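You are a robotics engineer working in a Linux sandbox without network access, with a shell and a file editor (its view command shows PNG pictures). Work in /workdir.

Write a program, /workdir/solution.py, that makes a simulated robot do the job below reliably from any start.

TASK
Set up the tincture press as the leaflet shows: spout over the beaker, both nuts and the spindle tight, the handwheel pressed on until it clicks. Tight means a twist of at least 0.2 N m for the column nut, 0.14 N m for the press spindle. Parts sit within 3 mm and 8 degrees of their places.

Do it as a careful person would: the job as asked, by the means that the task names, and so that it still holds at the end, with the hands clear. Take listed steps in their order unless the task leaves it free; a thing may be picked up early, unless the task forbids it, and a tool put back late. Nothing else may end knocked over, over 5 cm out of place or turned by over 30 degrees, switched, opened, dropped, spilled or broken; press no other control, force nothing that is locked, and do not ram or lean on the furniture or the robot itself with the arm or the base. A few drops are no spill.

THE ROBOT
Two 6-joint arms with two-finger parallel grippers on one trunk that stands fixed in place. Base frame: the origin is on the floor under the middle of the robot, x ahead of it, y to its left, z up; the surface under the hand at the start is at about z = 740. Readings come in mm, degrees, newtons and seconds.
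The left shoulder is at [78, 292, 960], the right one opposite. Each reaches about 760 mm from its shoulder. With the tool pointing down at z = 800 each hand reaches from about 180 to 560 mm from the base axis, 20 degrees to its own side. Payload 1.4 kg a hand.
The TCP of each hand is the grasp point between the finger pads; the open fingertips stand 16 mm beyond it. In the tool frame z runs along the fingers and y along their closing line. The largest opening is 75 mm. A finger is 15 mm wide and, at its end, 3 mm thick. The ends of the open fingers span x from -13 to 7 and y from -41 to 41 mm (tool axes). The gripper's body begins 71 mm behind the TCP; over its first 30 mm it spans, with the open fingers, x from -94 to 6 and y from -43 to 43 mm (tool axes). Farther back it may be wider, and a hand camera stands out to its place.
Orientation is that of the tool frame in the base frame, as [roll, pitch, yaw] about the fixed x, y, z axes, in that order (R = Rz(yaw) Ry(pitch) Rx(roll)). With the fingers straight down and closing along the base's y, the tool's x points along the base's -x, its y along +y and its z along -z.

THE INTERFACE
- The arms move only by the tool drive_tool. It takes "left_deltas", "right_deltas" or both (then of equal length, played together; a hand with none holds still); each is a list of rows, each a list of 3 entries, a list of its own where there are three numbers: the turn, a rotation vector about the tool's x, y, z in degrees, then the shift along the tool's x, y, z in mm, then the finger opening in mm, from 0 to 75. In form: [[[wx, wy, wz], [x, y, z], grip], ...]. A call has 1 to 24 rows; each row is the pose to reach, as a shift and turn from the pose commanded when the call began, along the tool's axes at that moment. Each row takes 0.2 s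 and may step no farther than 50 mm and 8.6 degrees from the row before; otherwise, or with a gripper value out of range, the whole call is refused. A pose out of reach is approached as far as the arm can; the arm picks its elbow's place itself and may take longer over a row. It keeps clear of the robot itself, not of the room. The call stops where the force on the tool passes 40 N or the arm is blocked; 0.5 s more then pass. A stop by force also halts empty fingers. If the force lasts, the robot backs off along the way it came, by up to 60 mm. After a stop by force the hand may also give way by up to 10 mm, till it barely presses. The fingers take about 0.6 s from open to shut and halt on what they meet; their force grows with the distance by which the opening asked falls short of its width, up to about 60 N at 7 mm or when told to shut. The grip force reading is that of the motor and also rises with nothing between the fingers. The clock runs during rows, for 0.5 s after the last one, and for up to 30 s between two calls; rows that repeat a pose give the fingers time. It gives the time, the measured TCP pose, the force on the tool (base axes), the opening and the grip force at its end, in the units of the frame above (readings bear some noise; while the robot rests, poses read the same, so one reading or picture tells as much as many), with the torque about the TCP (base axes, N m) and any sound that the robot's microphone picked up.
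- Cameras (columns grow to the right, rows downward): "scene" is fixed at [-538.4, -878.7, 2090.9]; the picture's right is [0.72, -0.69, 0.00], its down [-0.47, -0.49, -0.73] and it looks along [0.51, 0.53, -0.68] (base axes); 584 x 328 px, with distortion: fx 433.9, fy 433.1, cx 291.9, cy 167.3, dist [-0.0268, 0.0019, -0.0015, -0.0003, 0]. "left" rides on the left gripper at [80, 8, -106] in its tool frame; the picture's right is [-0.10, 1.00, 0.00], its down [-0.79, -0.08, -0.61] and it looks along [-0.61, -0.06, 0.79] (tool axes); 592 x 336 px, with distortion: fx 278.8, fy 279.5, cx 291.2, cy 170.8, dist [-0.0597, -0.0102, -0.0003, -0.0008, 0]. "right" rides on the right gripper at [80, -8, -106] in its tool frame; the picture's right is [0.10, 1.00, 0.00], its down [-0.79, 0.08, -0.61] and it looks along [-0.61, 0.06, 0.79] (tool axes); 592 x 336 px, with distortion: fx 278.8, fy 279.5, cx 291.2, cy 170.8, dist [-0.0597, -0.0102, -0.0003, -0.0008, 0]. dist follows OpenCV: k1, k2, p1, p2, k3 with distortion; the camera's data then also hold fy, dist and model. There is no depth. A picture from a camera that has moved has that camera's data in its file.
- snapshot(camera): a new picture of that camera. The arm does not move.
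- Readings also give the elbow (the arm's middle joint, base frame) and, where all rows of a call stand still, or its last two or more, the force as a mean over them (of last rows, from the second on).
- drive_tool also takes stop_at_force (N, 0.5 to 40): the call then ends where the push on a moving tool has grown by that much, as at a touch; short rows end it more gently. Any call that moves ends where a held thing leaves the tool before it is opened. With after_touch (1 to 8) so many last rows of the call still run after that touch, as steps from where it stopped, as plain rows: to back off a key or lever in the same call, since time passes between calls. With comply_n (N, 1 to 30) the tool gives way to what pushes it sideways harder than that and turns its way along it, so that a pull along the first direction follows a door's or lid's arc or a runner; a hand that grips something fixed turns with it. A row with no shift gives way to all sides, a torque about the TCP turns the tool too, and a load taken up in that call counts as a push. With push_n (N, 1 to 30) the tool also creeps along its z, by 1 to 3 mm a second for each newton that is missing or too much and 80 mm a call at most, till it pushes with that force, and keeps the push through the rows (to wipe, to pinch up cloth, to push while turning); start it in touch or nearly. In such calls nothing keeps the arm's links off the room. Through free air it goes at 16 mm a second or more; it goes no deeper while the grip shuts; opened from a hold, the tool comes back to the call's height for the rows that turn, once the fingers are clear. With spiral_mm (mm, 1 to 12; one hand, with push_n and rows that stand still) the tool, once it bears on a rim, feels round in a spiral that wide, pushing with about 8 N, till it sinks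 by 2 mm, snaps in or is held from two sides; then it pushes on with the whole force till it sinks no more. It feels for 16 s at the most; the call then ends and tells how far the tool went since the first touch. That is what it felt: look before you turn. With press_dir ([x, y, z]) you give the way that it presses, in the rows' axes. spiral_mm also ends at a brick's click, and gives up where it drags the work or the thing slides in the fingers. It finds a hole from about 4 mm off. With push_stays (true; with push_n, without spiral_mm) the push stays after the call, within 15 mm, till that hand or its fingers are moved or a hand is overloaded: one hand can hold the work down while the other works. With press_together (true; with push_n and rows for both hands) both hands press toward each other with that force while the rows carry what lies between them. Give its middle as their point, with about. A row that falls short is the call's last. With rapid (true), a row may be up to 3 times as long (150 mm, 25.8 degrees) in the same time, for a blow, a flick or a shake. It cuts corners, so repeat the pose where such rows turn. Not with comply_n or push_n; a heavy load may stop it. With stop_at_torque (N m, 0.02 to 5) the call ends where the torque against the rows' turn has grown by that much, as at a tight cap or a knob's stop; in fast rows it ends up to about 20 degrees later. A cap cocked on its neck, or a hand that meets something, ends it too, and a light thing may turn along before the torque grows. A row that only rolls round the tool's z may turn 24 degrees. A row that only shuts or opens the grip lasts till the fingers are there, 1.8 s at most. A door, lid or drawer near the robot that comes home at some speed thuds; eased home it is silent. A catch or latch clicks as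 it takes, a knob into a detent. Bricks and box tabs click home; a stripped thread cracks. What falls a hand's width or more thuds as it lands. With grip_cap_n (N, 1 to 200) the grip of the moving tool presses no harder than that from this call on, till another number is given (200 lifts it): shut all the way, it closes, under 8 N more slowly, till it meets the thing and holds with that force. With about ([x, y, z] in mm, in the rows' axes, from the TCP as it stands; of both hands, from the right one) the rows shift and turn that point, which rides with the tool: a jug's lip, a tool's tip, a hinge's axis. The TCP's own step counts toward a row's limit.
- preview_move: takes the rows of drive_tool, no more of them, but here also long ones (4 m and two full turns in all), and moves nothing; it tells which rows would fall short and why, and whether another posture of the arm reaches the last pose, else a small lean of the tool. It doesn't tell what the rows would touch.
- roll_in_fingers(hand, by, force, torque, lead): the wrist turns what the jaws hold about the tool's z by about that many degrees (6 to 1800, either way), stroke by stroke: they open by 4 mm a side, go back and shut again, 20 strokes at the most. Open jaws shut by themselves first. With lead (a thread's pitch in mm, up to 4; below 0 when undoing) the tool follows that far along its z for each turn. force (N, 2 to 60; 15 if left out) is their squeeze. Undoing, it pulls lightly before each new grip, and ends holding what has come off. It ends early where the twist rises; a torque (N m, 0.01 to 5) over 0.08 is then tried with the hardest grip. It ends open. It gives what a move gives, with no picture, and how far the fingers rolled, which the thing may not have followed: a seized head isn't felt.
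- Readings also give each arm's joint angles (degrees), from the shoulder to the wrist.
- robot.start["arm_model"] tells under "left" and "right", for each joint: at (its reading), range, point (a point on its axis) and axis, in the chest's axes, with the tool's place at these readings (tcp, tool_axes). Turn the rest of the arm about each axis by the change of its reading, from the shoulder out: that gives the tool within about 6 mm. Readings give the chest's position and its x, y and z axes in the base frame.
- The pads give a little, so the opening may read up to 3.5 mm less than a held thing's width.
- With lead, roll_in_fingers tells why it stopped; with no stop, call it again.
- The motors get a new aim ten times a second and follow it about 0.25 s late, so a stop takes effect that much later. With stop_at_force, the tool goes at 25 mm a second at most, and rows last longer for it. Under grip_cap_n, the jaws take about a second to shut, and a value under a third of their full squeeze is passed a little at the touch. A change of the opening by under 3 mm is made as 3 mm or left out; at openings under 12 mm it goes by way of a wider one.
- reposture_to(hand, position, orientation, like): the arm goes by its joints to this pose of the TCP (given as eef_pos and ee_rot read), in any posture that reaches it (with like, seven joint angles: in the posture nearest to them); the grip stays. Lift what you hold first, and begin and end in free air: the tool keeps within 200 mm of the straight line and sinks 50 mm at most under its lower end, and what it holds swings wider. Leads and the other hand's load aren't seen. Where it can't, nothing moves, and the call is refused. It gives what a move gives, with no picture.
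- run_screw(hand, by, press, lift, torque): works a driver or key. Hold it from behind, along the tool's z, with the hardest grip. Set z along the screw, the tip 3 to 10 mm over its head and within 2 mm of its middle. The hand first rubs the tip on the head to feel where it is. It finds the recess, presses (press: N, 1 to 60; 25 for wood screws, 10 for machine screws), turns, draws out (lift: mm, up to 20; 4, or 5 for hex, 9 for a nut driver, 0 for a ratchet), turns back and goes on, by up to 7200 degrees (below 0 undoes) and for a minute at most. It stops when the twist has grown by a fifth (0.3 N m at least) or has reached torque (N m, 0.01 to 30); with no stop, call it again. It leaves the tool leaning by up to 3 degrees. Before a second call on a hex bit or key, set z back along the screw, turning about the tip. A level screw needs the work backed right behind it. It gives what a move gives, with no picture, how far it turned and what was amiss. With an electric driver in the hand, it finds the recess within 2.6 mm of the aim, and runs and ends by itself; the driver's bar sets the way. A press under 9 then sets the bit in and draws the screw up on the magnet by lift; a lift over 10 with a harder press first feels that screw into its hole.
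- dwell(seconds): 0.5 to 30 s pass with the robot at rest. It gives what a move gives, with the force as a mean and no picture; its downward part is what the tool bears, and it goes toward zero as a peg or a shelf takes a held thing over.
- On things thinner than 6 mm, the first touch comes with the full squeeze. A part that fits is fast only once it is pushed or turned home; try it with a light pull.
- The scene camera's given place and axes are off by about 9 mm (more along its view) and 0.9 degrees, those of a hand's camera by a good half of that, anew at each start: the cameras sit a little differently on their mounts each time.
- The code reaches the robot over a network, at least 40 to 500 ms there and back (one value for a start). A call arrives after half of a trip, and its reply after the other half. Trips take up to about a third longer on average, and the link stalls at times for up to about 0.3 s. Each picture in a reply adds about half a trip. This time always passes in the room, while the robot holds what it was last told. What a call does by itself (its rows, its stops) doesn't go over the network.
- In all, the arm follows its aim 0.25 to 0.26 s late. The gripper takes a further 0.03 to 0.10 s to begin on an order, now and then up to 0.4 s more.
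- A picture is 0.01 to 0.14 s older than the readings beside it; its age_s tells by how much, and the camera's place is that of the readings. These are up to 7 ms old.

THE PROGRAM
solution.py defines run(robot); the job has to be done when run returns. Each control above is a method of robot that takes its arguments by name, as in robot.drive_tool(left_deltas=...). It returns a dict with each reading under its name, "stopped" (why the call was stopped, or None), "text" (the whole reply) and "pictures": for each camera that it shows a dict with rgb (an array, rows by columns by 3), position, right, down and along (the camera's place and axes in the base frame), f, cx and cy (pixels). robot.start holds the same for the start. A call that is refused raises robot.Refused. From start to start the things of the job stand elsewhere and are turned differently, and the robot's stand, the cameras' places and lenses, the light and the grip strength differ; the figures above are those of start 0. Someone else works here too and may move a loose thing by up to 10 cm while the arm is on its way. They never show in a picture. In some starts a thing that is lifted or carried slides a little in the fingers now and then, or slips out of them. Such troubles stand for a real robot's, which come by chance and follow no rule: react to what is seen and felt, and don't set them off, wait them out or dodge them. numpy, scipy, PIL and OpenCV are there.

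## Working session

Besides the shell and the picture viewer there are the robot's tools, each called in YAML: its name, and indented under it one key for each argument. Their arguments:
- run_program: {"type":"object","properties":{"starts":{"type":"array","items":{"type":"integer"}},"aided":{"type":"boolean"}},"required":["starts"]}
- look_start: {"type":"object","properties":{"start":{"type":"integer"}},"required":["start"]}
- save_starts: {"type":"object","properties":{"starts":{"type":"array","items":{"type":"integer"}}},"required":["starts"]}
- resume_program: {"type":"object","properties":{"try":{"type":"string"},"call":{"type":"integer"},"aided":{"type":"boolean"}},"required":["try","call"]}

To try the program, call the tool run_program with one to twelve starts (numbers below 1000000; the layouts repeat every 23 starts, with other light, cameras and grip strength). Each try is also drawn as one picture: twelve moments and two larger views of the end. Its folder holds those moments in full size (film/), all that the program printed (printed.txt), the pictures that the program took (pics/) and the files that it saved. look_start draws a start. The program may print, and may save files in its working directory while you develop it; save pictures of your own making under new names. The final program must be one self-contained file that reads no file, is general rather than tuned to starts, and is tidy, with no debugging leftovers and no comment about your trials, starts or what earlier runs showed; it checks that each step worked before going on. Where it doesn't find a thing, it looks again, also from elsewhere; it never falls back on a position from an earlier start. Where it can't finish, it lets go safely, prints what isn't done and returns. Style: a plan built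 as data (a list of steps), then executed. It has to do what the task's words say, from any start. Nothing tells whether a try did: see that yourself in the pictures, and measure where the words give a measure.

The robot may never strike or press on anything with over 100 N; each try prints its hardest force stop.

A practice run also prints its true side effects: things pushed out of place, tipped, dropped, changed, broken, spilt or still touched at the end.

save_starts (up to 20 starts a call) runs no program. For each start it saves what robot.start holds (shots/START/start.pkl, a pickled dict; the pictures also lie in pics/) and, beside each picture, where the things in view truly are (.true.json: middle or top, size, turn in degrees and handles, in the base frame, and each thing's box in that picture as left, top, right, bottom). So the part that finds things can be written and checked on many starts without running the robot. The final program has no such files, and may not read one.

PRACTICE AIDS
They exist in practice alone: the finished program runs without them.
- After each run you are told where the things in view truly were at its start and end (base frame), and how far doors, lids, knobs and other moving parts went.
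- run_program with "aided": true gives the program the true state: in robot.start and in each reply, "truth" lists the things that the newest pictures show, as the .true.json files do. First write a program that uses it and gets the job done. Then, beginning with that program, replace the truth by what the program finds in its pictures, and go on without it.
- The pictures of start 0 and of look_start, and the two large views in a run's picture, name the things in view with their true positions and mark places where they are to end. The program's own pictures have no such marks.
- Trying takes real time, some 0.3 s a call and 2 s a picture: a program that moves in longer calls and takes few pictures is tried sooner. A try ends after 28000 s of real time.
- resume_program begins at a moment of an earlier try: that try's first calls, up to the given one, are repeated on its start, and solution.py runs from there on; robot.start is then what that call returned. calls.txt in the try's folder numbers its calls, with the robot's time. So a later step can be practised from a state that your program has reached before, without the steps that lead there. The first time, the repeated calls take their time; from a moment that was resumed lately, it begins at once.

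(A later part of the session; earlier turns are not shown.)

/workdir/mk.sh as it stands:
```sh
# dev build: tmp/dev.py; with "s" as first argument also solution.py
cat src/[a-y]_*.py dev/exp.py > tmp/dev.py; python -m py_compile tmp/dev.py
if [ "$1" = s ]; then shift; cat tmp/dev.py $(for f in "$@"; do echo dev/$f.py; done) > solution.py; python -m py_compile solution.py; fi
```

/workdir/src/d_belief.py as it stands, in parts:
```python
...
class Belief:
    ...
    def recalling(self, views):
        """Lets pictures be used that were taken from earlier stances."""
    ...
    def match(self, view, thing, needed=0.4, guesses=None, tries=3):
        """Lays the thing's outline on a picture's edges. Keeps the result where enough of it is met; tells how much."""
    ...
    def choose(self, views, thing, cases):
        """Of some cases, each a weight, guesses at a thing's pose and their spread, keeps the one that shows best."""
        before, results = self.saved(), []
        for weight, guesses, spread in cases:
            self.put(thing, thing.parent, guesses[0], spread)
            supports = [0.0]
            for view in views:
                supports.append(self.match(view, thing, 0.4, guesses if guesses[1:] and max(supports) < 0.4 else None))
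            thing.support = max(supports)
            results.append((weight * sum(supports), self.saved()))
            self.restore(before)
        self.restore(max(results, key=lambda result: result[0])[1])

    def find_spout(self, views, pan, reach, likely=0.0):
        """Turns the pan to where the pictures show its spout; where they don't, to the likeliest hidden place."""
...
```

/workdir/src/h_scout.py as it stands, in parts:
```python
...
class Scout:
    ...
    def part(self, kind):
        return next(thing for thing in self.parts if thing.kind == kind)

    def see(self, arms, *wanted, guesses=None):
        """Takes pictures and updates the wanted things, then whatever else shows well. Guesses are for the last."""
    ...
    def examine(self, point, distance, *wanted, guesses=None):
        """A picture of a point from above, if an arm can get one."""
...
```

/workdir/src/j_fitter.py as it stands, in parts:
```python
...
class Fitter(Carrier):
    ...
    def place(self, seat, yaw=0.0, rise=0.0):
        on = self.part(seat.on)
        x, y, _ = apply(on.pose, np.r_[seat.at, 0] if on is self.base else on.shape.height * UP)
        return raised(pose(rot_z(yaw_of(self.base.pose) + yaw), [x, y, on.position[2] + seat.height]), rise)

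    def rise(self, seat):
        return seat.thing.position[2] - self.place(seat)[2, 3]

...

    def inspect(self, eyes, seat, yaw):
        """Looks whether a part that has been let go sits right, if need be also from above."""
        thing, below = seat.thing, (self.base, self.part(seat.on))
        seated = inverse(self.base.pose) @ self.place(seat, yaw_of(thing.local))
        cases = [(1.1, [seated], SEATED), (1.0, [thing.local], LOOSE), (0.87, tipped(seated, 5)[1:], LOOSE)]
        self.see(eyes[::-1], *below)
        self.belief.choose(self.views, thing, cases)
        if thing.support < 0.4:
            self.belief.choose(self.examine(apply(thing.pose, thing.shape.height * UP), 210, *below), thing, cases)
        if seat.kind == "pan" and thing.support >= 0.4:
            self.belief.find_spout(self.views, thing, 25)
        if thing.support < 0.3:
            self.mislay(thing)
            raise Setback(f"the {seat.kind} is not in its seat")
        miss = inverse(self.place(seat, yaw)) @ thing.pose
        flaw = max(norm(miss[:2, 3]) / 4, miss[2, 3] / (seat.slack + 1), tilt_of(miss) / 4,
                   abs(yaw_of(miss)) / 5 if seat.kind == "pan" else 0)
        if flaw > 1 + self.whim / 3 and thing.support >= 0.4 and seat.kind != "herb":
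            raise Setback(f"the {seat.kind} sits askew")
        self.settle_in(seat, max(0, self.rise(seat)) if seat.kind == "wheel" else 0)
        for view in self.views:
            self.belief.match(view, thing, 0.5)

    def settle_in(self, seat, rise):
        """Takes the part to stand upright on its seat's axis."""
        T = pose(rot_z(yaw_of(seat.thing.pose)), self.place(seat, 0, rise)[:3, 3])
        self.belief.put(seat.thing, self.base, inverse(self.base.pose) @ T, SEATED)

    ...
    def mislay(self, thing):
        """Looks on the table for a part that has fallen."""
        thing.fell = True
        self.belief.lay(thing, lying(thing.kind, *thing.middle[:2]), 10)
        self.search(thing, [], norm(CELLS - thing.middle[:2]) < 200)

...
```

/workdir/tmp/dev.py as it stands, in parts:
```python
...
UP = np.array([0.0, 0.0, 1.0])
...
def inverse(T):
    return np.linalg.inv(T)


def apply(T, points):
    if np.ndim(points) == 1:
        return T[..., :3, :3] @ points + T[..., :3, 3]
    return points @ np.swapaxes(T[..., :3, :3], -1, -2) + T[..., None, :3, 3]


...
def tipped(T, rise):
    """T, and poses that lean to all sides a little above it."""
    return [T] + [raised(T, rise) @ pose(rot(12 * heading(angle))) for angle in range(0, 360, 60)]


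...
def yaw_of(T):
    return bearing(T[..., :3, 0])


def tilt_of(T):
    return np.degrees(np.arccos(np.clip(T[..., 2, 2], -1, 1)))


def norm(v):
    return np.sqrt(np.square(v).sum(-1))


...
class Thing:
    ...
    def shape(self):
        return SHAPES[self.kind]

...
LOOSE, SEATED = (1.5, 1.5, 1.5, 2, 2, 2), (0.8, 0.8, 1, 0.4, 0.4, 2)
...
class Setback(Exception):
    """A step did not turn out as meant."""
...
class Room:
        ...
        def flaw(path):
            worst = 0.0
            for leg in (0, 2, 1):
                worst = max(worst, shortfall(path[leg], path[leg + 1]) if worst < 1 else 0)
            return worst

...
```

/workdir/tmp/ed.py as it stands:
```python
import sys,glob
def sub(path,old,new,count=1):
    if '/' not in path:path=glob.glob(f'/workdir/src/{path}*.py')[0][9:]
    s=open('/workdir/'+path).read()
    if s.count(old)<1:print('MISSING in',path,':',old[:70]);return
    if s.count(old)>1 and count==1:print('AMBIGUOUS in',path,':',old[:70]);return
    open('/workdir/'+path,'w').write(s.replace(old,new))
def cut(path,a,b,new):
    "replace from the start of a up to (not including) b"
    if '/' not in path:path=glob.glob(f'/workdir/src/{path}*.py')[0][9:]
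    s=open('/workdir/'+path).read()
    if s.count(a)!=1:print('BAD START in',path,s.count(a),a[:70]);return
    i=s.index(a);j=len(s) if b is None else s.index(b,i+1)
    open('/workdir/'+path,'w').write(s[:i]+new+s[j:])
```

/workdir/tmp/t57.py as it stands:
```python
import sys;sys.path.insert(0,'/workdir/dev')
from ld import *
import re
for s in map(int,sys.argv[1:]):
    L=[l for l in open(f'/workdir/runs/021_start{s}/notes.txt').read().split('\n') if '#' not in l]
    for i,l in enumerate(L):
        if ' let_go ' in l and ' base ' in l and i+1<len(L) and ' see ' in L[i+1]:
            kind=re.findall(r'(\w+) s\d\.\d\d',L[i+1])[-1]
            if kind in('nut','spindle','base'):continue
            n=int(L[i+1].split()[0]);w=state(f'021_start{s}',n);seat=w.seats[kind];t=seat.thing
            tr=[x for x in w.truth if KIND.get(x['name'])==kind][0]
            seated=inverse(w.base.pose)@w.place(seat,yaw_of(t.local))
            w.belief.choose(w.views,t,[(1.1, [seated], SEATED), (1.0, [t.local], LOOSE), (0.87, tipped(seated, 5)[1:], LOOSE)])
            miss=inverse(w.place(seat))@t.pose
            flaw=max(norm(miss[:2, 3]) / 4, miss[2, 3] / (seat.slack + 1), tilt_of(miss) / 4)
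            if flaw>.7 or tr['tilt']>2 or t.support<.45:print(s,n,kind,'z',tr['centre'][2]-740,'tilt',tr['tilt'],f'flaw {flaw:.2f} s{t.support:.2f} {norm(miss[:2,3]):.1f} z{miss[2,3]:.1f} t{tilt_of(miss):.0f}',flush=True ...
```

```bash
cd /workdir; pkill -f t57.py; export OMP_NUM_THREADS=1; (python tmp/t57.py 6 8 26 30 32 12 > tmp/o1.txt 2>&1 &) ; time python tmp/t57.py 13 14 15 34 41 43 > tmp/o2.txt 2>&1; sleep 20; cat tmp/o1.txt tmp/o2.txt
```

```text
6 147 plate z 70.0 tilt 0 flaw 0.90 s0.95 1.3 z0.1 t4
26 294 herb z 99.0 tilt 0 flaw 1.19 s0.79 1.1 z-0.2 t5
30 321 plate z 75.0 tilt 13 flaw 2.78 s0.80 3.9 z4.5 t11
30 462 basket z 100.0 tilt 0 flaw 0.70 s0.83 1.9 z2.0 t0
30 587 basket z 100.0 tilt 0 flaw 1.57 s0.92 6.2 z4.4 t6
30 682 block z 160.0 tilt 3 flaw 0.10 s0.85 0.4 z-0.1 t0
32 277 herb z 99.0 tilt 0 flaw 0.97 s0.77 3.9 z-1.5 t3
15 171 plate z 75.0 tilt 13 flaw 1.50 s0.85 4.3 z2.8 t6
41 217 plate z 75.0 tilt 13 flaw 3.39 s0.82 3.7 z3.1 t14
41 306 basket z 100.0 tilt 0 flaw 0.77 s0.87 3.1 z0.0 t1
41 346 herb z 105.0 tilt 4 flaw 1.10 s0.97 1.8 z5.5 t3
43 216 plate z 75.0 tilt 13 flaw 3.24 s0.69 3.4 z3.6 t13
real	0m8.368s
user	0m7.943s
sys	0m0.239s
```

```bash
cd /workdir; cat src/e_arms.py src/f_planning.py
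```

```text
# ---------------------------------------------------------------- the arms

STICTION = np.array([0.5, 1.2, 1.05, 1.15, 0.78, 0.72])
DRAG = np.array([0.25, 0.7, 0.65, 0.7, 0.5, 0.5])
SAG = np.array([0, 0.15, 0.15, 0, 0, 0])
STIFFNESS = np.radians([80.0, 80, 80, 10, 10, 10])
ROWS, LONGEST_TURN = 24, 165  # in one call; at half a turn, a rotation vector flips over


class Setback(Exception):
    """A step did not turn out as meant."""


class Stop(Setback):
    """The robot ended a move early."""


class Barred(Setback):
    """There is no free path."""


class Link:
    """The robot, with a count of the clicks that it has heard."""

    def __init__(self, robot):
        self.robot, self.start, self.clicks = robot, robot.start, 0

    def call(self, name, **arguments):
        try:
            reply = getattr(self.robot, name)(**arguments)
        except self.robot.Refused as refusal:
            raise Setback(f"{name} was refused: {refusal}") from None
        self.clicks += bool(re.search("heard.*(snap|click)", reply["text"]))
        return reply


def read_joints(reply, side):
    R = Rotation.from_euler("xyz", reply[side + "_ee_rot"], degrees=True).as_matrix()
    return solve(side, pose(R, reply[side + "_eef_pos"]))


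def row_length(A, B, shift, turn):
    angle = np.degrees(np.arccos(np.clip(((A[..., :3, :3] * B[..., :3, :3]).sum((-1, -2)) - 1) / 2, -1, 1)))
    return np.maximum(norm(A[..., :3, 3] - B[..., :3, 3]) / shift, angle / turn)


class Arm:
    """One arm. Poses given to it are true ones; it allows for its joints' offsets and friction."""

    def __init__(self, robot, side, belief):
        self.robot, self.side, self.belief = robot, side, belief
        self.offset, self.droop = np.zeros(6), np.zeros(6)
        self.stance = Stance(self, read_joints(robot.start, side), robot.start[side + "_opening"])
        self.aim, self.grip = self.stance.joints, 75.0
        self.nominal = inverse(self.stance.tool()) @ picture_pose(robot.start["pictures"][side])
        self.mount = Mount(self.nominal)
        self.other = self.held = self.table_tone = None
        belief.reset(self, offset_prior(side))
        belief.reset(self.stance, PLAY)
        belief.reset(self.mount, (0.5, 0.5, 0.7, 0.3, 0.3, 0.3))

    def nudge(self, step):
        self.offset = self.offset + step

    @property
    def pose(self):
        return self.stance.tool()

    @property
    def joints(self):
        return self.stance.joints

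    @property
    def opening(self):
        return self.stance.opening

    @property
    def empty(self):
        """Whether the jaws have closed on nothing where the held part should be."""
        return self.opening < max(HANDLING[self.held.kind].width - 10, 1.5)

    @property
    def sag(self):
        """How far the joints rest beyond their aims, under the arm's weight and its load's."""
        if self.held is None:
            return SAG + self.droop
        middle = apply(self.held.local, self.held.shape.middle)
        return SAG + self.droop + self.strain(self.joints, middle, -UP * HANDLING[self.held.kind].weight)

    @property
    def friction(self):
        """The shoulder's friction grows with the reach."""
        reach = norm(self.pose[:2, 3] - shoulder(self.side)[:2])
        return np.array([1, 0.55 + reach / 900, 1, 1, 1, 1])

    @property
    def strayed(self):
        """By how many degrees a joint is farther from its aim than friction accounts for."""
        return (np.abs(self.aim + self.sag - self.joints) - STICTION * self.friction).max()

    def take_in(self, reply):
        old, self.stance = self.stance, Stance(self, read_joints(reply, self.side), reply[self.side + "_opening"])
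        self.belief.follow(old, self.stance)

    def slack(self, q):
        """The limits hold for the joints as they are read."""
        return slack(q - self.offset)

    def joints_for(self, T):
        q = solve(self.side, T)
        if np.min(self.slack(q)) < -5:
            raise Setback("a pose is out of reach")
        return q - self.offset - self.stance.play

    def regain(self, q):
        """Gives the arm a known aim; the last one is lost after a stop, and where the robot shuns its own body."""
        T = forward(self.side, q)
        self.take_in(self.robot.call(
            "reposture_to", hand=self.side, position=T[:3, 3].tolist(),
            orientation=Rotation.from_matrix(T[:3, :3]).as_euler("xyz", degrees=True).tolist()))
        self.aim, self.droop = q, np.zeros(6)

    def pace(self, waypoints, shift=45.0, turn=8.0):
        """Joint angles row by row along waypoints, easing in and out."""
        fine = np.vstack([waypoints[0]] + [np.linspace(a, b, 2 + int(np.abs(b - a).max() / 3))[1:]
                                           for a, b in zip(waypoints, waypoints[1:])])
        poses = forward(self.side, fine)
        covered = np.r_[0, np.cumsum(row_length(poses[:-1], poses[1:], shift, turn) + 1e-6)]
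        steps = np.ones(math.ceil(covered[-1]) + (covered[-1] > 2))
        if covered[-1] > 2:
            steps[[0, -1]] = 0.5
        marks = np.cumsum(steps) / steps.sum() * covered[-1]
        return list(np.array([np.interp(marks, covered, column) for column in fine.T]).T)

    def line(self, poses, shift=20.0, turn=8.0):
        """Rows that take the tool along straight lines through the poses."""
        path = [self.pose]
        for B in poses:
            A, n = path[-1], 1 + int(row_length(path[-1], B, 15, 4))
            path += [between(A, B, (k + 1) / n) for k in range(n)]
        return self.pace(self.joints_for(np.array(path)), shift, turn)

    def led(self, rows):
        """Rows whose aims lead each moving joint by its friction."""
        rates = np.diff([self.joints] + rows, axis=0)
        return list(rows - self.sag + DRAG * self.friction * np.clip(rates / 0.15, -1, 1))

    def shaken(self, q, size=1.6, rows=12):
        """Rows that shake the joints less and less, so that friction holds none of them off its aim."""
        swings = np.linspace(size, 0.7, rows) * np.cos(np.arange(rows) * math.pi / 2)
        return list(q - self.sag + np.outer(np.r_[swings, 0], STICTION * self.friction * [1, 1, -1, 1, 1, 1]))

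    def strain(self, q, tip, force):
        """How far the aim must lie beyond the soft joints for a point of the tool to give a force (N)."""
        J = twists(self.side, q + self.offset, apply(forward(self.side, q + self.offset), tip))
        return np.degrees(J[:3]).T @ force / 1000 / STIFFNESS

    def run(self, rows, grips=None, **options):
        """Plays rows of joint angles, with an opening for each or one for all."""
        drive({self: (rows, grips)}, **options)

    def glide(self, *poses, speed=20.0, grip=None):
        rows = self.led(self.line(poses, speed))
        self.run(rows + rows[-1:], grip)

    def settle(self, T, speed=20.0):
        """Goes to a pose in free air as exactly as the arm can, and learns how it droops there."""
        for attempt in range(3):
            rows = self.line([T], speed)
            self.run(self.led(rows) + self.shaken(rows[-1], 1.6))
            miss = self.joints - rows[-1]
            if np.abs(miss).max() < 0.65:
                self.droop = np.clip(self.droop + 0.5 * miss, -1.2, 1.2)
                return
            if np.abs(miss).max() < 1.4:
                self.droop = np.clip(self.droop + 0.8 * miss, -1.2, 1.2)
            elif attempt < 2:
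                self.regain(self.joints)
            else:
                raise Setback("something holds the arm back")

    def bear(self, poses, tip, force, speed=4.0, shake=0.0, turn=8.0, **options):
        """Goes through poses while a point of the tool gives a force; at the end it may shake."""
        rows = [q + self.strain(q, tip, force) for q in self.line(poses, speed, turn)]
        led = self.led(rows)
        self.run(led + (self.shaken(rows[-1], shake) if shake else led[-1:]), **options)

    def relax(self):
        """Takes the strain off the joints where they stand."""
        self.run(list(np.linspace(self.aim, self.joints - self.sag, 3)[1:]))

    def jaws(self, opening, rows=4, **options):
        self.run([self.aim] * rows, opening, **options)

    def look(self):
        picture = self.robot.call("snapshot", camera=self.side)["pictures"][self.side]
        self.stance.joints = solve(self.side, picture_pose(picture) @ inverse(self.nominal))
        view = View(picture, self.stance)
        view.cover_robot(self.other.stance)
        return view


def drive(moves, free=False, **options):
    """Plays rows for one arm or both. In a free move they are to meet nothing."""
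    plans = {}
    for arm, (rows, grips) in moves.items():
        grips = np.broadcast_to(arm.grip if grips is None else grips, len(rows))
        plan, last = [], arm.aim
        for q, grip in zip(rows, grips):
            q = np.clip(q, LOW + 0.3, HIGH - 0.3)
            n = max(1, math.ceil(row_length(forward(arm.side, last), forward(arm.side, q), 49, 8.5)))
            n += n > 1
            plan += [(last + (q - last) * (k + 1) / n, float(np.clip(grip, 0, 75))) for k in range(n)]
            last = q
        plans[arm] = plan
    first, count = 0, max(map(len, plans.values()))
    while first < count:
        parts = {arm: (plan + plan[-1:] * (count - len(plan)))[first:first + ROWS] for arm, plan in plans.items()}
        steps = {arm: inverse(forward(arm.side, arm.aim)) @ forward(arm.side, np.array([q for q, _ in part]))
                 for arm, part in parts.items()}
        taken = min(np.cumprod(norm(rotvec(D[:, :3, :3])) < LONGEST_TURN).sum() for D in steps.values())
        deltas, first = {}, first + taken
        for arm, part in parts.items():
            deltas[arm.side + "_deltas"] = [[rotvec(D[:3, :3]).tolist(), D[:3, 3].tolist(), grip]
                                            for D, (_, grip) in zip(steps[arm], part[:taken])]
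            arm.aim, arm.grip = part[taken - 1]
        reply = arm.robot.call("drive_tool", **deltas, **options)
        for arm in plans:
            arm.take_in(reply)
        if reply["stopped"]:
            for arm in plans:
                arm.aim = arm.joints
            raise Stop(reply["stopped"])
        if free and any(arm.strayed > 2.5 for arm in plans):
            for arm in plans:
                arm.regain(arm.joints)
            raise Setback("something holds the arm back")


# ---------------------------------------------------------------- grips

ANY_TURN = np.arange(0, 360, 7.5)
PAD = np.array([[7.0, 0, -10], [7, 0, 16], [-8, 0, 16], [-29, 0, -10]])
PITCHES = np.arange(-20.0, 61, 5)
CAMERA = np.array([80.0, 8, -106])
HOVER = 22.0


def pinch(tip_height, rise, pitches=PITCHES, at=(0.0, 0.0), yaw=0.0):
    """Hand poses with the tips at a height and the pads' middle, `rise` higher, on a vertical line."""
    hands = hand_pose(np.zeros(3), 0, pitches)
    rim = apply(hands, np.vstack([np.linspace(a, b, 60) for a, b in zip(PAD, np.roll(PAD, 1, 0))]))
    lowest = rim[..., 2].min(1)
    across = np.ma.masked_where(np.abs(rim[..., 2] - lowest[:, None] - rise) > 0.5, rim[..., 0])
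    places = np.c_[-(across.min(1) + across.max(1)).data / 2, 0 * lowest, tip_height - lowest]
    return pose(rot_z(yaw), [*at, 0]) @ shifted(hands, places)


def pokes(point, yaws, pitches, rolls):
    """Hand poses that rest the tips of the shut fingers on a point."""
    yaw, pitch, roll = grid(yaws, pitches, rolls).T
    hands = hand_pose(np.zeros(3), yaw, pitch) @ pose(rot_z(roll))
    tips = apply(hands, grid([-8.0, 7], [-3, 3], [16]))
    low = tips[..., 2] < tips[..., 2].min(1, keepdims=True) + 0.5
    return shifted(hands, point - (tips * low[..., None]).sum(1) / low.sum(1, keepdims=True))


def backed_off(T, by, climb=0.5):
    """Hand poses drawn back and up, so that what was between the fingers stays in view."""
    return shifted(T, by * unit(climb * UP - T[..., :3, 2]))


@dataclass
class Handling:
    """How a kind of part is held: hand poses in its frame, and the turns that leave it looking the same."""
    grips: np.ndarray
    width: float
    force: float = 30.0
    weight: float = 0.4
    turns: tuple = tuple(ANY_TURN)
    gap: float = 20.0
    release: float = 10.0

    def fits(self, opening):
        """Whether jaws that have shut to this opening can be holding the part."""
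        return max(self.width - 5.5, 1.5) < opening < self.width + 3.5

    def coming(self, thing):
        """The opening with which the jaws come to the part; on the press they have less room."""
        return min(75, self.width + (max(self.release, 6) if isinstance(thing.parent, Thing) else self.gap))

    @property
    def loose(self):
        return min(75, self.width + self.release)

    @property
    def spins(self):
        return pose(rot_z(np.array(self.turns, float)))


HANDLING = {
    "beaker": Handling(pinch(18, 8), 40, force=15),
    "pan": Handling(np.vstack([pinch(7, 7, PITCHES[::2], 37.3 * heading(a)[:2], a + way)
                               for a in range(-45, 226, 15) for way in (90, -90) if heading(a + way)[1] > -0.3]),
                    3.5, turns=(0,), release=11),
    "plate": Handling(pinch(3.5, 3.5), 53, gap=18, release=2.5),
    "basket": Handling(pinch(45, 8), 58, force=20, gap=17),
    "herb": Handling(pinch(28, 6), 48, force=6, weight=0.2),
    "piston": Handling(pinch(15, 6), 21.6),
    "block": Handling(pinch(6, 8), 44),
    "bar": Handling(pinch(3, 7), 30, force=60, weight=2.5, turns=(0, 180)),
    "nut": Handling(pinch(3, 6), 28, force=60, weight=0.5, release=12),
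    "spindle": Handling(np.vstack([hand_pose(67.5 * UP, yaw, way * np.arange(30.0, 141, 7.5)) @ pose(p=[2, 0, -8])
                                   for yaw, way in ((0, 1), (180, -1))]), 26, force=60, weight=1.1, release=12),
    "wheel": Handling(pinch(5, 7), 57, force=60, gap=18),
}


def likenesses(kind, T):
    """The poses in which a part looks as it does in T."""
    return T @ HANDLING[kind].spins if kind in HANDLING and not on_its_side(tilt_of(T)) else T[None]


def fallen_grips(kind, tumble):
    """Hand poses in the frame of a part that has fallen over, from which the wrist can turn it back."""
    T = raised(lying(kind, 0, 0, 0, tumble), -TABLE)
    x, _, z = apply(T, SHAPES[kind].solids[0].corners().mean(0))
    return inverse(T) @ np.vstack([pinch(max(z - 7, 3), 7, np.arange(-40.0, 71, 5), (x, 0), yaw) for yaw in (0, 180)])


# ---------------------------------------------------------------- the table from above

CELL = 4.0
CELLS = grid(np.arange(130, 860, CELL), span(860, CELL)).reshape(-1, len(span(860, CELL)), 2)


def reach_of(side, points):
    return norm(points[..., :2] - shoulder(side)[:2])


def apart_from(points):
    """A map of the cells' distances from the convex hull of some points; inside it they are negative."""
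    mask = np.zeros(CELLS.shape[:2], np.uint8)
    corners = (points[:, :2] - CELLS[0, 0])[:, ::-1] / CELL
    cv2.fillConvexPoly(mask, cv2.convexHull((16 * corners).astype(np.int32)), 1, shift=4)
    return CELL * (cv2.distanceTransform(1 - mask, cv2.DIST_L2, 5) - cv2.distanceTransform(mask, cv2.DIST_L2, 5))


def on_map(values, points):
    cells = np.clip((points[..., :2] - CELLS[0, 0]) / CELL + 0.5, 0, np.array(values.shape) - 1).astype(int)
    return values[cells[..., 0], cells[..., 1]]


def foot_of(thing):
    """Points of the thing's own frame that outline it from above."""
    return thing.shape.skin[thing.shape.skin[:, 2] < (16 if thing.kind in ("base", "bar") else 100)]


def drawn(shape, T, point, by):
    """The pose of a part that trails behind one of its points when that is drawn over the table."""
    at = apply(T, point)
    lever = (at - apply(T, shape.middle)) * [1, 1, 0]
    turn = np.cross(lever, by)[..., 2] / ((0.75 * shape.radius) ** 2 + norm(lever) ** 2)
    return shifted(turned(T, np.degrees(turn), at), by)


# ---------------------------------------------------------------- free postures and paths

# Turns of the shoulder and the elbow that lift the hand.
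LIFTS = ((-8, 4), (-12, 0), (-18, 10), (-22, 0), (0, -14), (-12, -14), (-32, 22), (-35, 5), (-55, 30), (-55, 10),
         (-25, -20), (-75, 40))


class Room:
    """Judges postures and paths by their distance from the things, the table and the robot itself."""

    def __init__(self, things, arms):
        self.things, self.arms = things, {arm.side: arm for arm in arms}
        self.beyond, self.off_table = np.zeros((200, 200)), None

    def mark_free(self):
        """The table surely reaches as far as the parts; unknown furniture may stand anywhere but before them."""
        self.off_table = apart_from(np.vstack([thing.skin for thing in self.things]))
        unknown = np.ones((200, 200), np.uint8)
        for thing in self.things:
            for side in SIGN if abs(thing.position[1]) < 150 else ["left" if thing.position[1] > 0 else "right"]:
                corners = np.vstack([thing.skin[:, :2], shoulder(side)[:2], [0, 0]])
                cv2.fillConvexPoly(unknown, cv2.convexHull((corners[:, ::-1] / 10 + [100, 50]).astype(np.int32)), 0)
        self.beyond = 10 * cv2.distanceTransform(unknown, cv2.DIST_L2, 3)

    def outside(self, points):
        cells = np.clip(points[..., :2] / 10 + [50, 100], 0, 199).astype(int)
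        return self.beyond[cells[..., 0], cells[..., 1]]

    def standing(self, but):
        return [thing for thing in self.things if thing.parent is None and thing is not but]

    @staticmethod
    def gaps(points, radii, shape, T):
        """Per posture, the least distance of the balls from a shape."""
        near = norm(points - apply(T, shape.middle)) - radii < shape.radius + 40
        found = np.full(near.shape, 40.0)
        found[near] = shape.distance(apply(inverse(T), points[near])) - np.broadcast_to(radii, near.shape)[near]
        return found.min(-1)

    def clearances(self, side, q, opening, skip=(), load=None):
        """Per posture: the distances from the table, from unknown furniture, the body and each thing."""
        points, radii = arm_balls(side, q, opening)
        if load is not None:
            points = np.concatenate([points, apply(forward(side, q), load)], -2)
            radii = np.r_[radii, np.zeros(len(load))]
        points, height = points.astype(np.float32), points[..., 2] - radii - TABLE
        room = np.maximum(70 + 0.45 * height - self.outside(points) - radii, height - 280)
        body = self.gaps(points[..., 8:, :], (radii + np.where(radii > 34, 14, 8))[8:], BODY, pose())
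        return np.stack([height.min(-1), room.min(-1), body]
                        + [self.gaps(points, radii, thing.shape, thing.pose)
                           for thing in self.things if thing not in skip and not isinstance(thing.parent, Arm)], -1)

    def awkwardness(self, side, *stages):
        """How near each candidate comes to the limits of the arm. A stage holds one hand pose for each."""
        postures = [solve(side, hands) for hands in stages]
        least = np.min([self.arms[side].slack(q) for q in postures], 0)
        return np.where(least > 4, 3 * np.exp(-least.clip(0) / 6) + ((postures[0][..., 4] - 90) / 70) ** 2, np.inf)

    def costs(self, side, stages, opening, skip=()):
        """Adds to the candidates' awkwardness how near they come to the things. A grip once taken may graze them."""
        costs = self.awkwardness(side, *stages)
        graze = 4 * any(isinstance(thing.parent, Arm) for thing in skip)
        flat, open_ones = costs.reshape(-1), np.flatnonzero(np.isfinite(costs))
        for part in np.array_split(open_ones, 1 + len(open_ones) // 300) if len(open_ones) else ():
            gaps = np.min([self.clearances(side, solve(side, hands.reshape(-1, 4, 4)[part]), opening, skip)
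                           for hands in stages], 0)
            flat[part] += 2 * np.exp(-np.maximum(gaps[:, 2:], 0) / 6).sum(1) + np.maximum(-gaps[:, 1], 0) / 15
            overlap = 0.5 - np.minimum(gaps[:, 0] + 2 * graze, gaps[:, 2:].min(1))
            flat[part] += np.where(overlap > graze, np.inf, 1.5 * overlap.clip(0))
        return flat.reshape(costs.shape)

    def table_costs(self, side, thing, places, grips):
        """For each place and grip: taking the thing up or setting it down."""
        hands = places[..., None, :, :] @ grips
        return self.costs(side, (hands, raised(hands, 20), backed_off(hands, 35), backed_off(hands, 70)),
                          HANDLING[thing.kind].coming(thing), [thing])

    def seat_costs(self, side, thing, seats, grips, entry):
        """For each seat and grip: lowering the thing, in view from `entry` above it, and drawing the hand back."""
        hands = seats[:, None] @ grips
        costs = self.costs(side, (hands, raised(hands, entry + HOVER), backed_off(hands, 15), backed_off(hands, 30)),
                           HANDLING[thing.kind].loose, [thing])
        eyes = apply(raised(hands, entry + 4), CAMERA * [1, SIGN[side], 1]).reshape(-1, 3)
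        hidden = self.hidden(eyes, np.tile(raised(seats[0], entry + 4)[:3, 3], (len(eyes), 1)), thing)
        return costs + 1.5 * hidden.reshape(costs.shape) + ((180 - tilt_of(hands)) / 70) ** 2

    def hidden(self, eyes, points, but=None):
        """Which of the points a thing hides from the eyes."""
        frames = [(thing.shape, inverse(thing.pose)) for thing in self.things if thing is not but]
        return np.any([shape.hides(apply(T, eyes), apply(T, points)) for shape, T in frames], 0)

    def sweeps(self, side, thing, T, grips, sink, rise, longest):
        """For each grip: the cost of the best stroke round the upright thing at T, its first yaw and its last."""
        handling = HANDLING[thing.kind]
        hands = (T @ handling.spins)[:, None] @ grips
        turning = self.costs(side, [hands, raised(hands, -sink)], handling.loose, [thing])
        coming = self.costs(side, [raised(hands, rise), backed_off(hands, 15), backed_off(hands, 32)],
                            handling.loose, [thing])
        free = turning < np.minimum(turning.min(0) + 2, 9)
        steps = np.cumprod([np.roll(free, k, 0) for k in range(1 + int(longest / 7.5))], 0).sum(0) - 1
        costs = np.where(steps > 3, (turning + coming) / 2 + 25 / np.maximum(steps, 1), np.inf)
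        first, each = costs.argmin(0), np.arange(len(grips))
        return costs[first, each], ANY_TURN[first], ANY_TURN[first] - 7.5 * steps[first, each]

    def stops(self, thing, keep_off=(), tumble=None):
        """Poses in which a part could wait on the table, per spot and yaw, and what the crowding there costs."""
        gaps = np.min([*keep_off, *(apart_from(other.skin) for other in self.standing(thing))], 0)
        spots = CELLS[::5, ::5][((gaps > 15) & (self.off_table < -15))[::5, ::5]]
        places = shifted(lying(thing.kind, 0, 0, ANY_TURN[::2], tumble), np.c_[spots, np.zeros(len(spots))][:, None])
        feet = apply(places, foot_of(thing)[::2])
        gap = on_map(gaps, feet).min(-1)
        crowding = np.where((gap > 8) & (on_map(self.off_table, feet).max(-1) < 10), np.exp(-gap.clip(0) / 20), np.inf)
        left, right = (np.abs(reach_of(side, spots) - 330).clip(70) for side in SIGN)
        costs, chosen = np.minimum(crowding, 1.5).mean(1) * 200, []
        for far in (np.maximum(left, right), left, right) * 3:
            if np.isfinite(costs.min(initial=np.inf)):
                chosen.append((costs + far).argmin())
                costs[norm(spots - spots[chosen[-1]]) < 50] = np.inf
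        return places[chosen], crowding[chosen]

    def margins(self, arm, q, opening):
        load = None if arm.held is None else apply(arm.held.local, arm.held.shape.skin)
        gaps = self.clearances(arm.side, q, opening, load=load)
        gaps[:, 1] += 40
        own, radii = arm_balls(arm.side, q, opening)
        other, other_radii = arm_balls(arm.other.side, arm.other.stance.true_joints(), arm.other.opening)
        big, other_big = radii > 5, other_radii > 5
        apart = norm(own[:, big, None] - other[other_big]) - radii[big, None] - other_radii[other_big]
        return np.minimum(gaps.min(1), apart.min((1, 2)) - 50)

    def vantage(self, arm, opening, points, elevations, distances, crosswise=False):
        """A posture from which the arm's camera sees the points; if asked, from another side than the other one's."""
        target, other = points.mean(0), arm.other
        azimuth, elevation, distance, aside, below = grid(np.arange(0, 360, 15.0), elevations, distances,
                                                          [-24, 0, 24], [12, 20]).T
        eyes = target + distance[:, None] * (rot_z(azimuth) @ rot_y(-elevation))[..., 0]
        hands = hand_pose(np.zeros(3), azimuth + 180 + aside, 52 - elevation + below)
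        q = solve(arm.side, shifted(hands, eyes - apply(hands, arm.mount.local[:3, 3])))
        across = np.abs(heading(azimuth - bearing(apply(other.pose, other.mount.local[:3, 3]) - target))[:, 1])
        costs = (distance / 250 / (0.3 + (across if crosswise else 1)) + np.abs(elevation - elevations[1]) / 80
                 + np.exp(-arm.slack(q) / 6) + norm(q - arm.joints) / 600)
        order = [k for k in np.argsort(costs) if arm.slack(q[k]) > 5][:400]
        balls, radii = arm_balls(other.side, other.stance.true_joints(), other.opening)
        best = (np.inf, None)
        for k in order:
            if costs[k] < best[0] and self.margins(arm, q[k][None], opening)[0] > 25:
                rays = unit(eyes[k] - points)[:, None]
                to_balls = balls - points[:, None]
                along = np.clip((to_balls * rays).sum(-1), 0, distance[k])
                hidden = (norm(to_balls - along[..., None] * rays) < 0.8 * radii + 3).any(1)
                hidden |= self.hidden(eyes[k], points + 16 * rays[:, 0])
                best = min(best, (costs[k] + 3 * hidden.mean(), k))
        return None if best[1] is None else q[best[1]]

    @staticmethod
    def clear_of(side, q):
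        """A posture, and others with the hand lifted or drawn back from it."""
        T = forward(side, q)
        lifted = q + [[0, a, b, -a - b, 0, 0] for a, b in LIFTS]
        back = solve(side, np.array([backed_off(T, by, climb) for by in (70, 140) for climb in (0, 0.5, 1.5)]))
        return np.vstack([q, np.clip(np.vstack([lifted, back]), LOW + 3, HIGH - 3)])

    def route(self, arm, goal, opening):
        """The shortest of some paths through the joints' space that keeps clear of everything."""
        start = arm.stance.true_joints()
        ends = forward(arm.side, np.array([start, goal]))[:, :3, 3]
        at_ends = np.minimum(self.margins(arm, np.array([start, goal]), opening), 30)
        nodes = [self.clear_of(arm.side, q) for q in (start, goal)]

        @functools.lru_cache(maxsize=None)
        def shortfall(a, b):
            qa, qb = nodes[a[0]][a[1]], nodes[b[0]][b[1]]
            q = np.linspace(qa, qb, 2 + int(np.abs(qb - qa).max() / 2.5))
            wanted = np.minimum((at_ends + 0.2 * norm(forward(arm.side, q)[:, None, :3, 3] - ends)).min(1), 33) - 4
            return ((wanted - self.margins(arm, q, opening)) / (9 + 0.35 * wanted.clip(0))).max()

        def waypoints(path):
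            return [nodes[end][k] for end, k in path]

        def flaw(path):
            worst = 0.0
            for leg in (0, 2, 1):
                worst = max(worst, shortfall(path[leg], path[leg + 1]) if worst < 1 else 0)
            return worst

        paths = [((0, 0), (0, a), (1, b), (1, 0)) for a in range(len(nodes[0])) for b in range(len(nodes[1]))]
        paths.sort(key=lambda path: norm(np.diff(waypoints(path), axis=0)).sum())
        best = next((path for path in paths if flaw(path) <= 0), None) or min(paths, key=flaw)
        if flaw(best) >= 1:
            raise Barred("no free path")
        return np.array(waypoints(best))
```

```bash
cd /workdir/tmp && cat > e21.py <<'EOF'
from ed import *
cut('j_','''    def inspect(self''','''    def settle_in(self''','''    def flaw(self, seat, yaw):
        """How far a part is off its seat, as a share of what may pass."""
        miss = inverse(self.place(seat, yaw)) @ seat.thing.pose
        return max(norm(miss[:2, 3]) / 4, miss[2, 3] / (seat.slack + 1), tilt_of(miss) / 4,
                   abs(yaw_of(miss)) / 5 * (seat.kind == "pan")) * (seat.kind != "herb")

    def inspect(self, eyes, seat, yaw):
        """Looks whether a part that has been let go sits right; in doubt, also from above."""
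        thing, below = seat.thing, (self.base, self.part(seat.on))
        seated = inverse(self.base.pose) @ self.place(seat, yaw_of(thing.local))
        cases = [(1.1, [seated], SEATED), (1.0, [thing.local], LOOSE), (0.87, tipped(seated, 5)[1:], LOOSE)]
        self.see(eyes[::-1], *below)
        views = self.views
        self.belief.choose(views, thing, cases)
        if thing.support < 0.4 or self.flaw(seat, yaw) > 1:
            views = views + self.examine(apply(thing.pose, thing.shape.height * UP), 210, *below)
            with self.belief.recalling(views):
                self.belief.choose(views, thing, cases)
        if thing.support < 0.3:
            self.mislay(thing)
            raise Setback(f"the {seat.kind} is not in its seat")
        if self.flaw(seat, yaw) > 1 + self.whim / 3 and thing.support >= 0.4:
            raise Setback(f"the {seat.kind} sits askew")
        self.settle_in(seat, max(0, self.rise(seat)) if seat.kind == "wheel" else 0)
        for view in self.views:
            self.belief.match(view, thing, 0.5)

''')
sub('d_','''            thing.support = max(supports)
''','''            thing.support = max(supports)
            if thing.kind == "pan" and thing.support >= 0.4:
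                self.find_spout(views, thing, 25)
''')
EOF
python e21.py; cd ..; sh mk.sh; cat dev/mk2.sh; (time N=1 K=4 sh dev/mk2.sh 1 4) 2>&1 | tail -30
```

```text
# usage: mk2.sh L ... ; runs mocks two at a time
sh mk.sh
printf '%s\n' "$@" | xargs -P2 -I{} sh -c 'python dev/mock.py {} > tmp/m{}.txt 2>&1'
for a in "$@"; do tail -${N:-3} tmp/m$a.txt; grep -h "FAIL\|SETB\|Error\|MOCK\|^  File" tmp/mock/$a/notes.txt | tail -${K:-8} | cut -c1-170; done
L1 t 1770 calls 834 pics 285 cpu 166 not home: [] 
L4 t 1843 calls 855 pics 296 cpu 183 not home: [] 

real	3m6.457s
user	5m45.713s
sys	0m3.637s
```

```bash
cd /workdir; grep -n "TUMBLES" -A12 src/b_shapes.py | head -60; sed -n 70,168p src/g_finding.py; cat dev/ld.py
```

```text
182:TUMBLES = {**dict.fromkeys(SHAPES, (0,)), **dict.fromkeys(("basket", "herb"), (0, 90)),
183-           **dict.fromkeys(("beaker", "block", "nut", "wheel"), (0, 90, 180)), "spindle": (83.3,)}
184-
185-
186-def lying(kind, x, y, yaw=0.0, tumble=None):
187-    """The pose of a part that lies on the table by itself."""
188:    shape, tumble = SHAPES[kind], TUMBLES[kind][0] if tumble is None else tumble
189-    R = rot_y(-tumble) @ rot_z(180 * (tumble > 0))
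190-    return on_table(x, y, yaw) @ pose(R, [-R[0] @ shape.middle, 0, -(shape.skin @ R[2]).min() * (tumble > 0)])
191-
192-
193-def on_its_side(tumble):
194-    return 45 < tumble < 135
195-
196-
197-# Straight edges of the left gripper's fingers with the jaws shut; the right one is its mirror image.
198-FINGER_EDGES = np.array([
199-    [-8.36, -0.12, 13.25, -43.27, -1.68, -27.13], [7.11, -2.64, 12.95, 6.61, -7.1, -9.8],
200-    [7.1, -8.47, -15.53, 6.92, -22.85, -49.58], [3.0, -24.25, -62.44, -10.0, -24.28, -62.4],

def edge_fit(views, thing, others):
    """How well a thing's outline meets edges at best when it is shifted over the table, and its pose there."""
    reach = 8 + 0.15 * thing.shape.radius + 0.3 * min(thing.shape.height, 70)
    shifts = grid(*[span(reach, max(reach / 9, 2))] * 2).astype(np.float32)
    total, count, T = 0.0, 0.0, thing.pose
    for view in views:
        points, directions, looks = view.outline(thing, others)
        if len(points) >= 14:
            every = 1 + len(points) // 90
            uv, normals, moves = view.linearise(inverse(view.camera()), apply(T, points[::every]),
                                                directions[::every] @ T[:3, :3].T)
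            weight = len(points) * norm(moves).mean() ** 2
            tried = uv + np.tensordot(shifts, moves[:, :2], (1, 1))
            total += weight * view.edge_score(tried, normals, looks[::every], 2.0).mean(1)
            count += weight
    return (total.max() / count, shifted(T, np.r_[shifts[total.argmax()], 0])) if count else (0.0, T)


def sightings(views, kind, tumble, allowed, others=(), most=4):
    """Scores and poses of what may be a part of that kind among the allowed cells, the best first."""
    yaws, turns = YAWS.get(kind, ((0, 45, 90, 135), span(174, 12)) if on_its_side(tumble) else ((0,), (0,)))
    maps = colour_fit(views, kind, yaws, tumble, others)
    colour, found = maps.max(0) * allowed, []
    floor = max(0.03, 0.3 * colour.max())
    while len(found) < most and colour.max() > floor:
        cell = best_of(-colour)
        yaw = yaws[maps[(slice(None), *cell)].argmax()]
        edges, T = max((edge_fit(views, Thing(kind, lying(kind, *CELLS[cell], yaw + turn, tumble)), others)
                        for turn in turns), key=lambda fit: fit[0])
        found.append((colour[cell] * (edges / 0.3) ** 2, T))
        colour[norm(CELLS - CELLS[cell]) < 15 + SHAPES[kind].radius] = 0
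    return sorted(found, key=lambda entry: -entry[0])


def line_up(belief, views, kinds, together):
    """Learns the arms' errors roughly, from boldly coloured parts that several pictures show."""
    seen = [(score, view, Thing(kind, T)) for kind in kinds for view in views
            for score, T in sightings([view], kind, 0, IN_REACH, most=2) if score > 0.25]
    seen.sort(key=lambda entry: -entry[0])
    pixels = np.array([view.pixels(thing.middle) for _, view, thing in seen])
    marks = [next(k for k, (_, _, first) in enumerate(seen)
                  if first.kind == thing.kind and norm(first.middle - thing.middle) < together) for _, _, thing in seen]
    firsts, marks = np.unique(marks, return_inverse=True)
    places = np.array([seen[k][2].middle for k in firsts])
    arms = list(dict.fromkeys(view.arm for view in views))
    roots = [np.linalg.cholesky(offset_prior(arm.side)) for arm in arms]

    def misses(x):
        for arm, root, error in zip(arms, roots, x[:12].reshape(2, 6)):
            arm.offset = root @ error
        points = (places + np.c_[x[12:].reshape(-1, 2), np.zeros(len(places))])[marks]
        shown = {view: view.pixels(points) for view in views}
        return np.array([shown[view][k] for k, (_, view, _) in enumerate(seen)]) - pixels

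    x = np.zeros(12 + 2 * len(places))
    for doubt in (40, 15, 5, 3):
        weights = 0.5 / np.hypot(1, norm(misses(x)) / doubt) ** 2
        x = least_squares(lambda x: np.r_[(misses(x) * weights[:, None]).ravel(), x[:12], x[12:] / 200], x).x
    misses(x)
    for arm in arms:
        belief.reset(arm, 0.2 * offset_prior(arm.side))


def try_on(belief, views, thing, T, facing):
    """Matches a part to the nearest pictures, beginning at the pose T, and notes how well they bear it out."""
    alike = likenesses(thing.kind, T)
    belief.lay(thing, alike[(alike[:, :3, 0] @ facing).argmax()], 6)
    weights = np.array([len(view.outline(thing, belief.things)[0]) / norm(view.camera()[:3, 3] - thing.middle) ** 3
                        for view in views])
    order = np.argsort(-weights)[:4]
    supports = [belief.match(views[k], thing, 0.4) for k in order]
    if thing.kind == "pan":
        belief.find_spout([views[k] for k in order], thing, 180, bearing(facing) - yaw_of(thing.pose))
        supports = [belief.match(views[k], thing, 0.4) for k in order]
    thing.support = supports @ weights[order] / (weights[order].sum() + 1e-12)


def pick_out(belief, views, thing, allowed):
    """Looks for a part among the allowed cells. Puts it where one place stands out; else lists the likely ones."""
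    others, was = [other for other in belief.things if other is not thing], replace(thing)
    for other in others:
        if other.parent is None:
            allowed = allowed & (apart_from(other.skin) > 6)
    before, found = belief.saved(thing), []
    for tumble in TUMBLES[thing.kind] if thing.fell else [thing.tumble]:
        for score, T in sightings(views, thing.kind, tumble, allowed, others)[:3]:
            if score > 0.03:
                try_on(belief, views, thing, T, was.pose[:3, 0])
                score *= 0.75 if tumble != was.tumble else 2.5 if norm(thing.middle - was.middle) < 15 else 1
                found.append((score * thing.support ** 2, thing.middle, belief.saved(thing), score * thing.support))
                belief.restore(before)
    found.sort(key=lambda entry: -entry[0])
    rivals = [entry for entry in found if norm(entry[1] - found[0][1]) > 40]
    least, lead = (0.085, 2.5) if len(views) < 13 else (0.04, 1.6)
    if found and found[0][3] > least and (thing.kind == "nut" or not rivals or found[0][0] > lead * rivals[0][0]):
        belief.restore(found[0][2])
        return True, []
    return False, [entry[1] for entry in found[:1] + rivals]
# load saved states of a run: from ld import *; w=state('018_start0',123)
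import os;os.environ['OPENBLAS_NUM_THREADS']='1'
import sys,glob,pickle,time;sys.path.insert(0,'/workdir/dev')
_cwd=os.getcwd();os.chdir('/workdir/tmp')
exec(compile(''.join(open(f).read() for f in sorted(glob.glob('/workdir/src/[a-y]_*.py'))),'/workdir/tmp/dev.py','exec'))
_src=open('/workdir/dev/exp.py').read();exec(_src[_src.index('class Up('):_src.index('def keep(')]);os.chdir(_cwd)
from truth import load,KIND
from PIL import Image
np.set_printoptions(precision=2,suppress=True,linewidth=220)
def folder(run):return run if '/' in run else f'/workdir/runs/{run}'
def picfile(run,n):
    snaps=[int(l.split()[0]) for l in open(f'{folder(run)}/calls.txt') if 'snapshot' in l]
    pics=sorted([f for f in glob.glob(f'{folder(run)}/pics/*.png') if 'scene' not in f and not f.split('/')[-1].startswith('000')],key=lambda f:int(f.split('/')[-1].split('_')[0]))
    return pics[snaps.index(n)-len(snaps)]
def state(run,n):
    u=Up(open(f'{folder(run)}/'+(f's{n:04d}.pkl' if isinstance(n,int) else n+'.pkl'),'rb'));u.link=None;d=u.load();w=d['w'];w.truth=d['truth'];w.room.arms={a.side:a for a in w.arms};w.seats={}
    for s in d['seats'] or ():w.seats[s.kind+('2' if s.kind in w.seats else '')]=s
    if 'mock' not in run:
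        for i,o in enumerate(w.views):
            v=w.views[i]=View(load(picfile(run,o.n)),o.stance);v.cover_robot(v.arm.other.stance);v.supports=getattr(o,'supports',{})
    return w
def overlay(v,things,S=2,gam=.7,cov=False):
    im=cv2.resize((255*(v.rgb/255.)**gam).astype(np.uint8),None,fx=S,fy=S,interpolation=cv2.INTER_CUBIC)
    if cov:
        for c in cv2.findContours((v.free_depth<FAR).astype(np.uint8),cv2.RETR_LIST,cv2.CHAIN_APPROX_SIMPLE)[0]:cv2.polylines(im,[c*S],True,(255,255,0))
    for t in things:
        P,D,w=v.outline(t,things)
        if not len(P):continue
        T=t.pose;uv,n,m=v.linearise(inverse(v.camera()),apply(T,P),D@T[:3,:3].T);d,c=v.find_edges(uv,n,w,2)
        for p,ok in zip(uv,(c>.2)&(np.abs(d)<1.2)):cv2.circle(im,tuple(((p+.5)*S-.5).round().astype(int).tolist()),1,(0,255,0) if ok else (255,0,0),-1)
    return im[::-1,::-1]
def crop(v,things,at,half=(100,70),S=3):
    u=(v.size-1-v.pixels(at)).round().astype(int);u=np.clip(u,half,v.size-half)
    return overlay(v,things,S)[S*(u[1]-half[1]):S*(u[1]+half[1]),S*(u[0]-half[0]):S*(u[0]+half[0])]
def tile(ims,cols,out='/workdir/tmp/a.png'):
    ims=list(ims)+[0*ims[0]]*(-len(ims)%cols);Image.fromarray(np.vstack([np.hstack(ims[i:i+cols]) for i in range(0,len(ims),cols)])).save(out)
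def plan_view(w,extra=(),S=.6):
    im=np.full((int(800*S),int(1500*S),3),255,np.uint8);f=lambda P:np.c_[(750-P[:,1])*S,(850-P[:,0])*S].round().astype(np.int32)
    for t in w.things:cv2.polylines(im,[cv2.convexHull(f(t.skin))],True,(0,0,0));cv2.putText(im,t.kind,tuple(f(t.middle[None])[0].tolist()),0,.4,(200,0,0))
    for P in extra:cv2.polylines(im,[cv2.convexHull(f(P))],True,(0,160,0))
    for h in SIGN:
        for r in (3,490,615,700):cv2.circle(im,tuple(f(shoulder(h)[None])[0].tolist()),int(r*S),(190,190,255))
    cv2.polylines(im,[cv2.convexHull(f(BODY.skin))],True,(99,99,99));return im
def views_of(run,w,ns):
    out=[]
    for n in ns:
        f=picfile(run,n);p=load(f);arm=w.arms[0 if 'left' in f else 1];v=View(p,Stance(arm,solve(arm.side,picture_pose(p)@inverse(arm.nominal)),75.));v.cover_robot(arm.other.stance);v.n=n;out.append(v)
    return out
def snaps(run,a,b):return [n for n in (int(l.split()[0]) for l in open(f'{folder(run)}/calls.txt') if 'snapshot' in l) if a<=n<=b]
if __name__=='__main__':
    run=sys.argv[1];ims=[]
    for a in sys.argv[2:]:
        n,_,k=a.partition(':');w=state(run,int(n))
        ims+=[crop(v,w.things,(w.seats[k].thing if k in w.seats and w.seats[k].thing else w.part(k)).middle) if k else overlay(v,w.things,1 if len(sys.argv)>4 else 2) for v in w.views]
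    tile(ims,2 if ims[0].shape[1]<700 and len(ims)>1 else 1)
```

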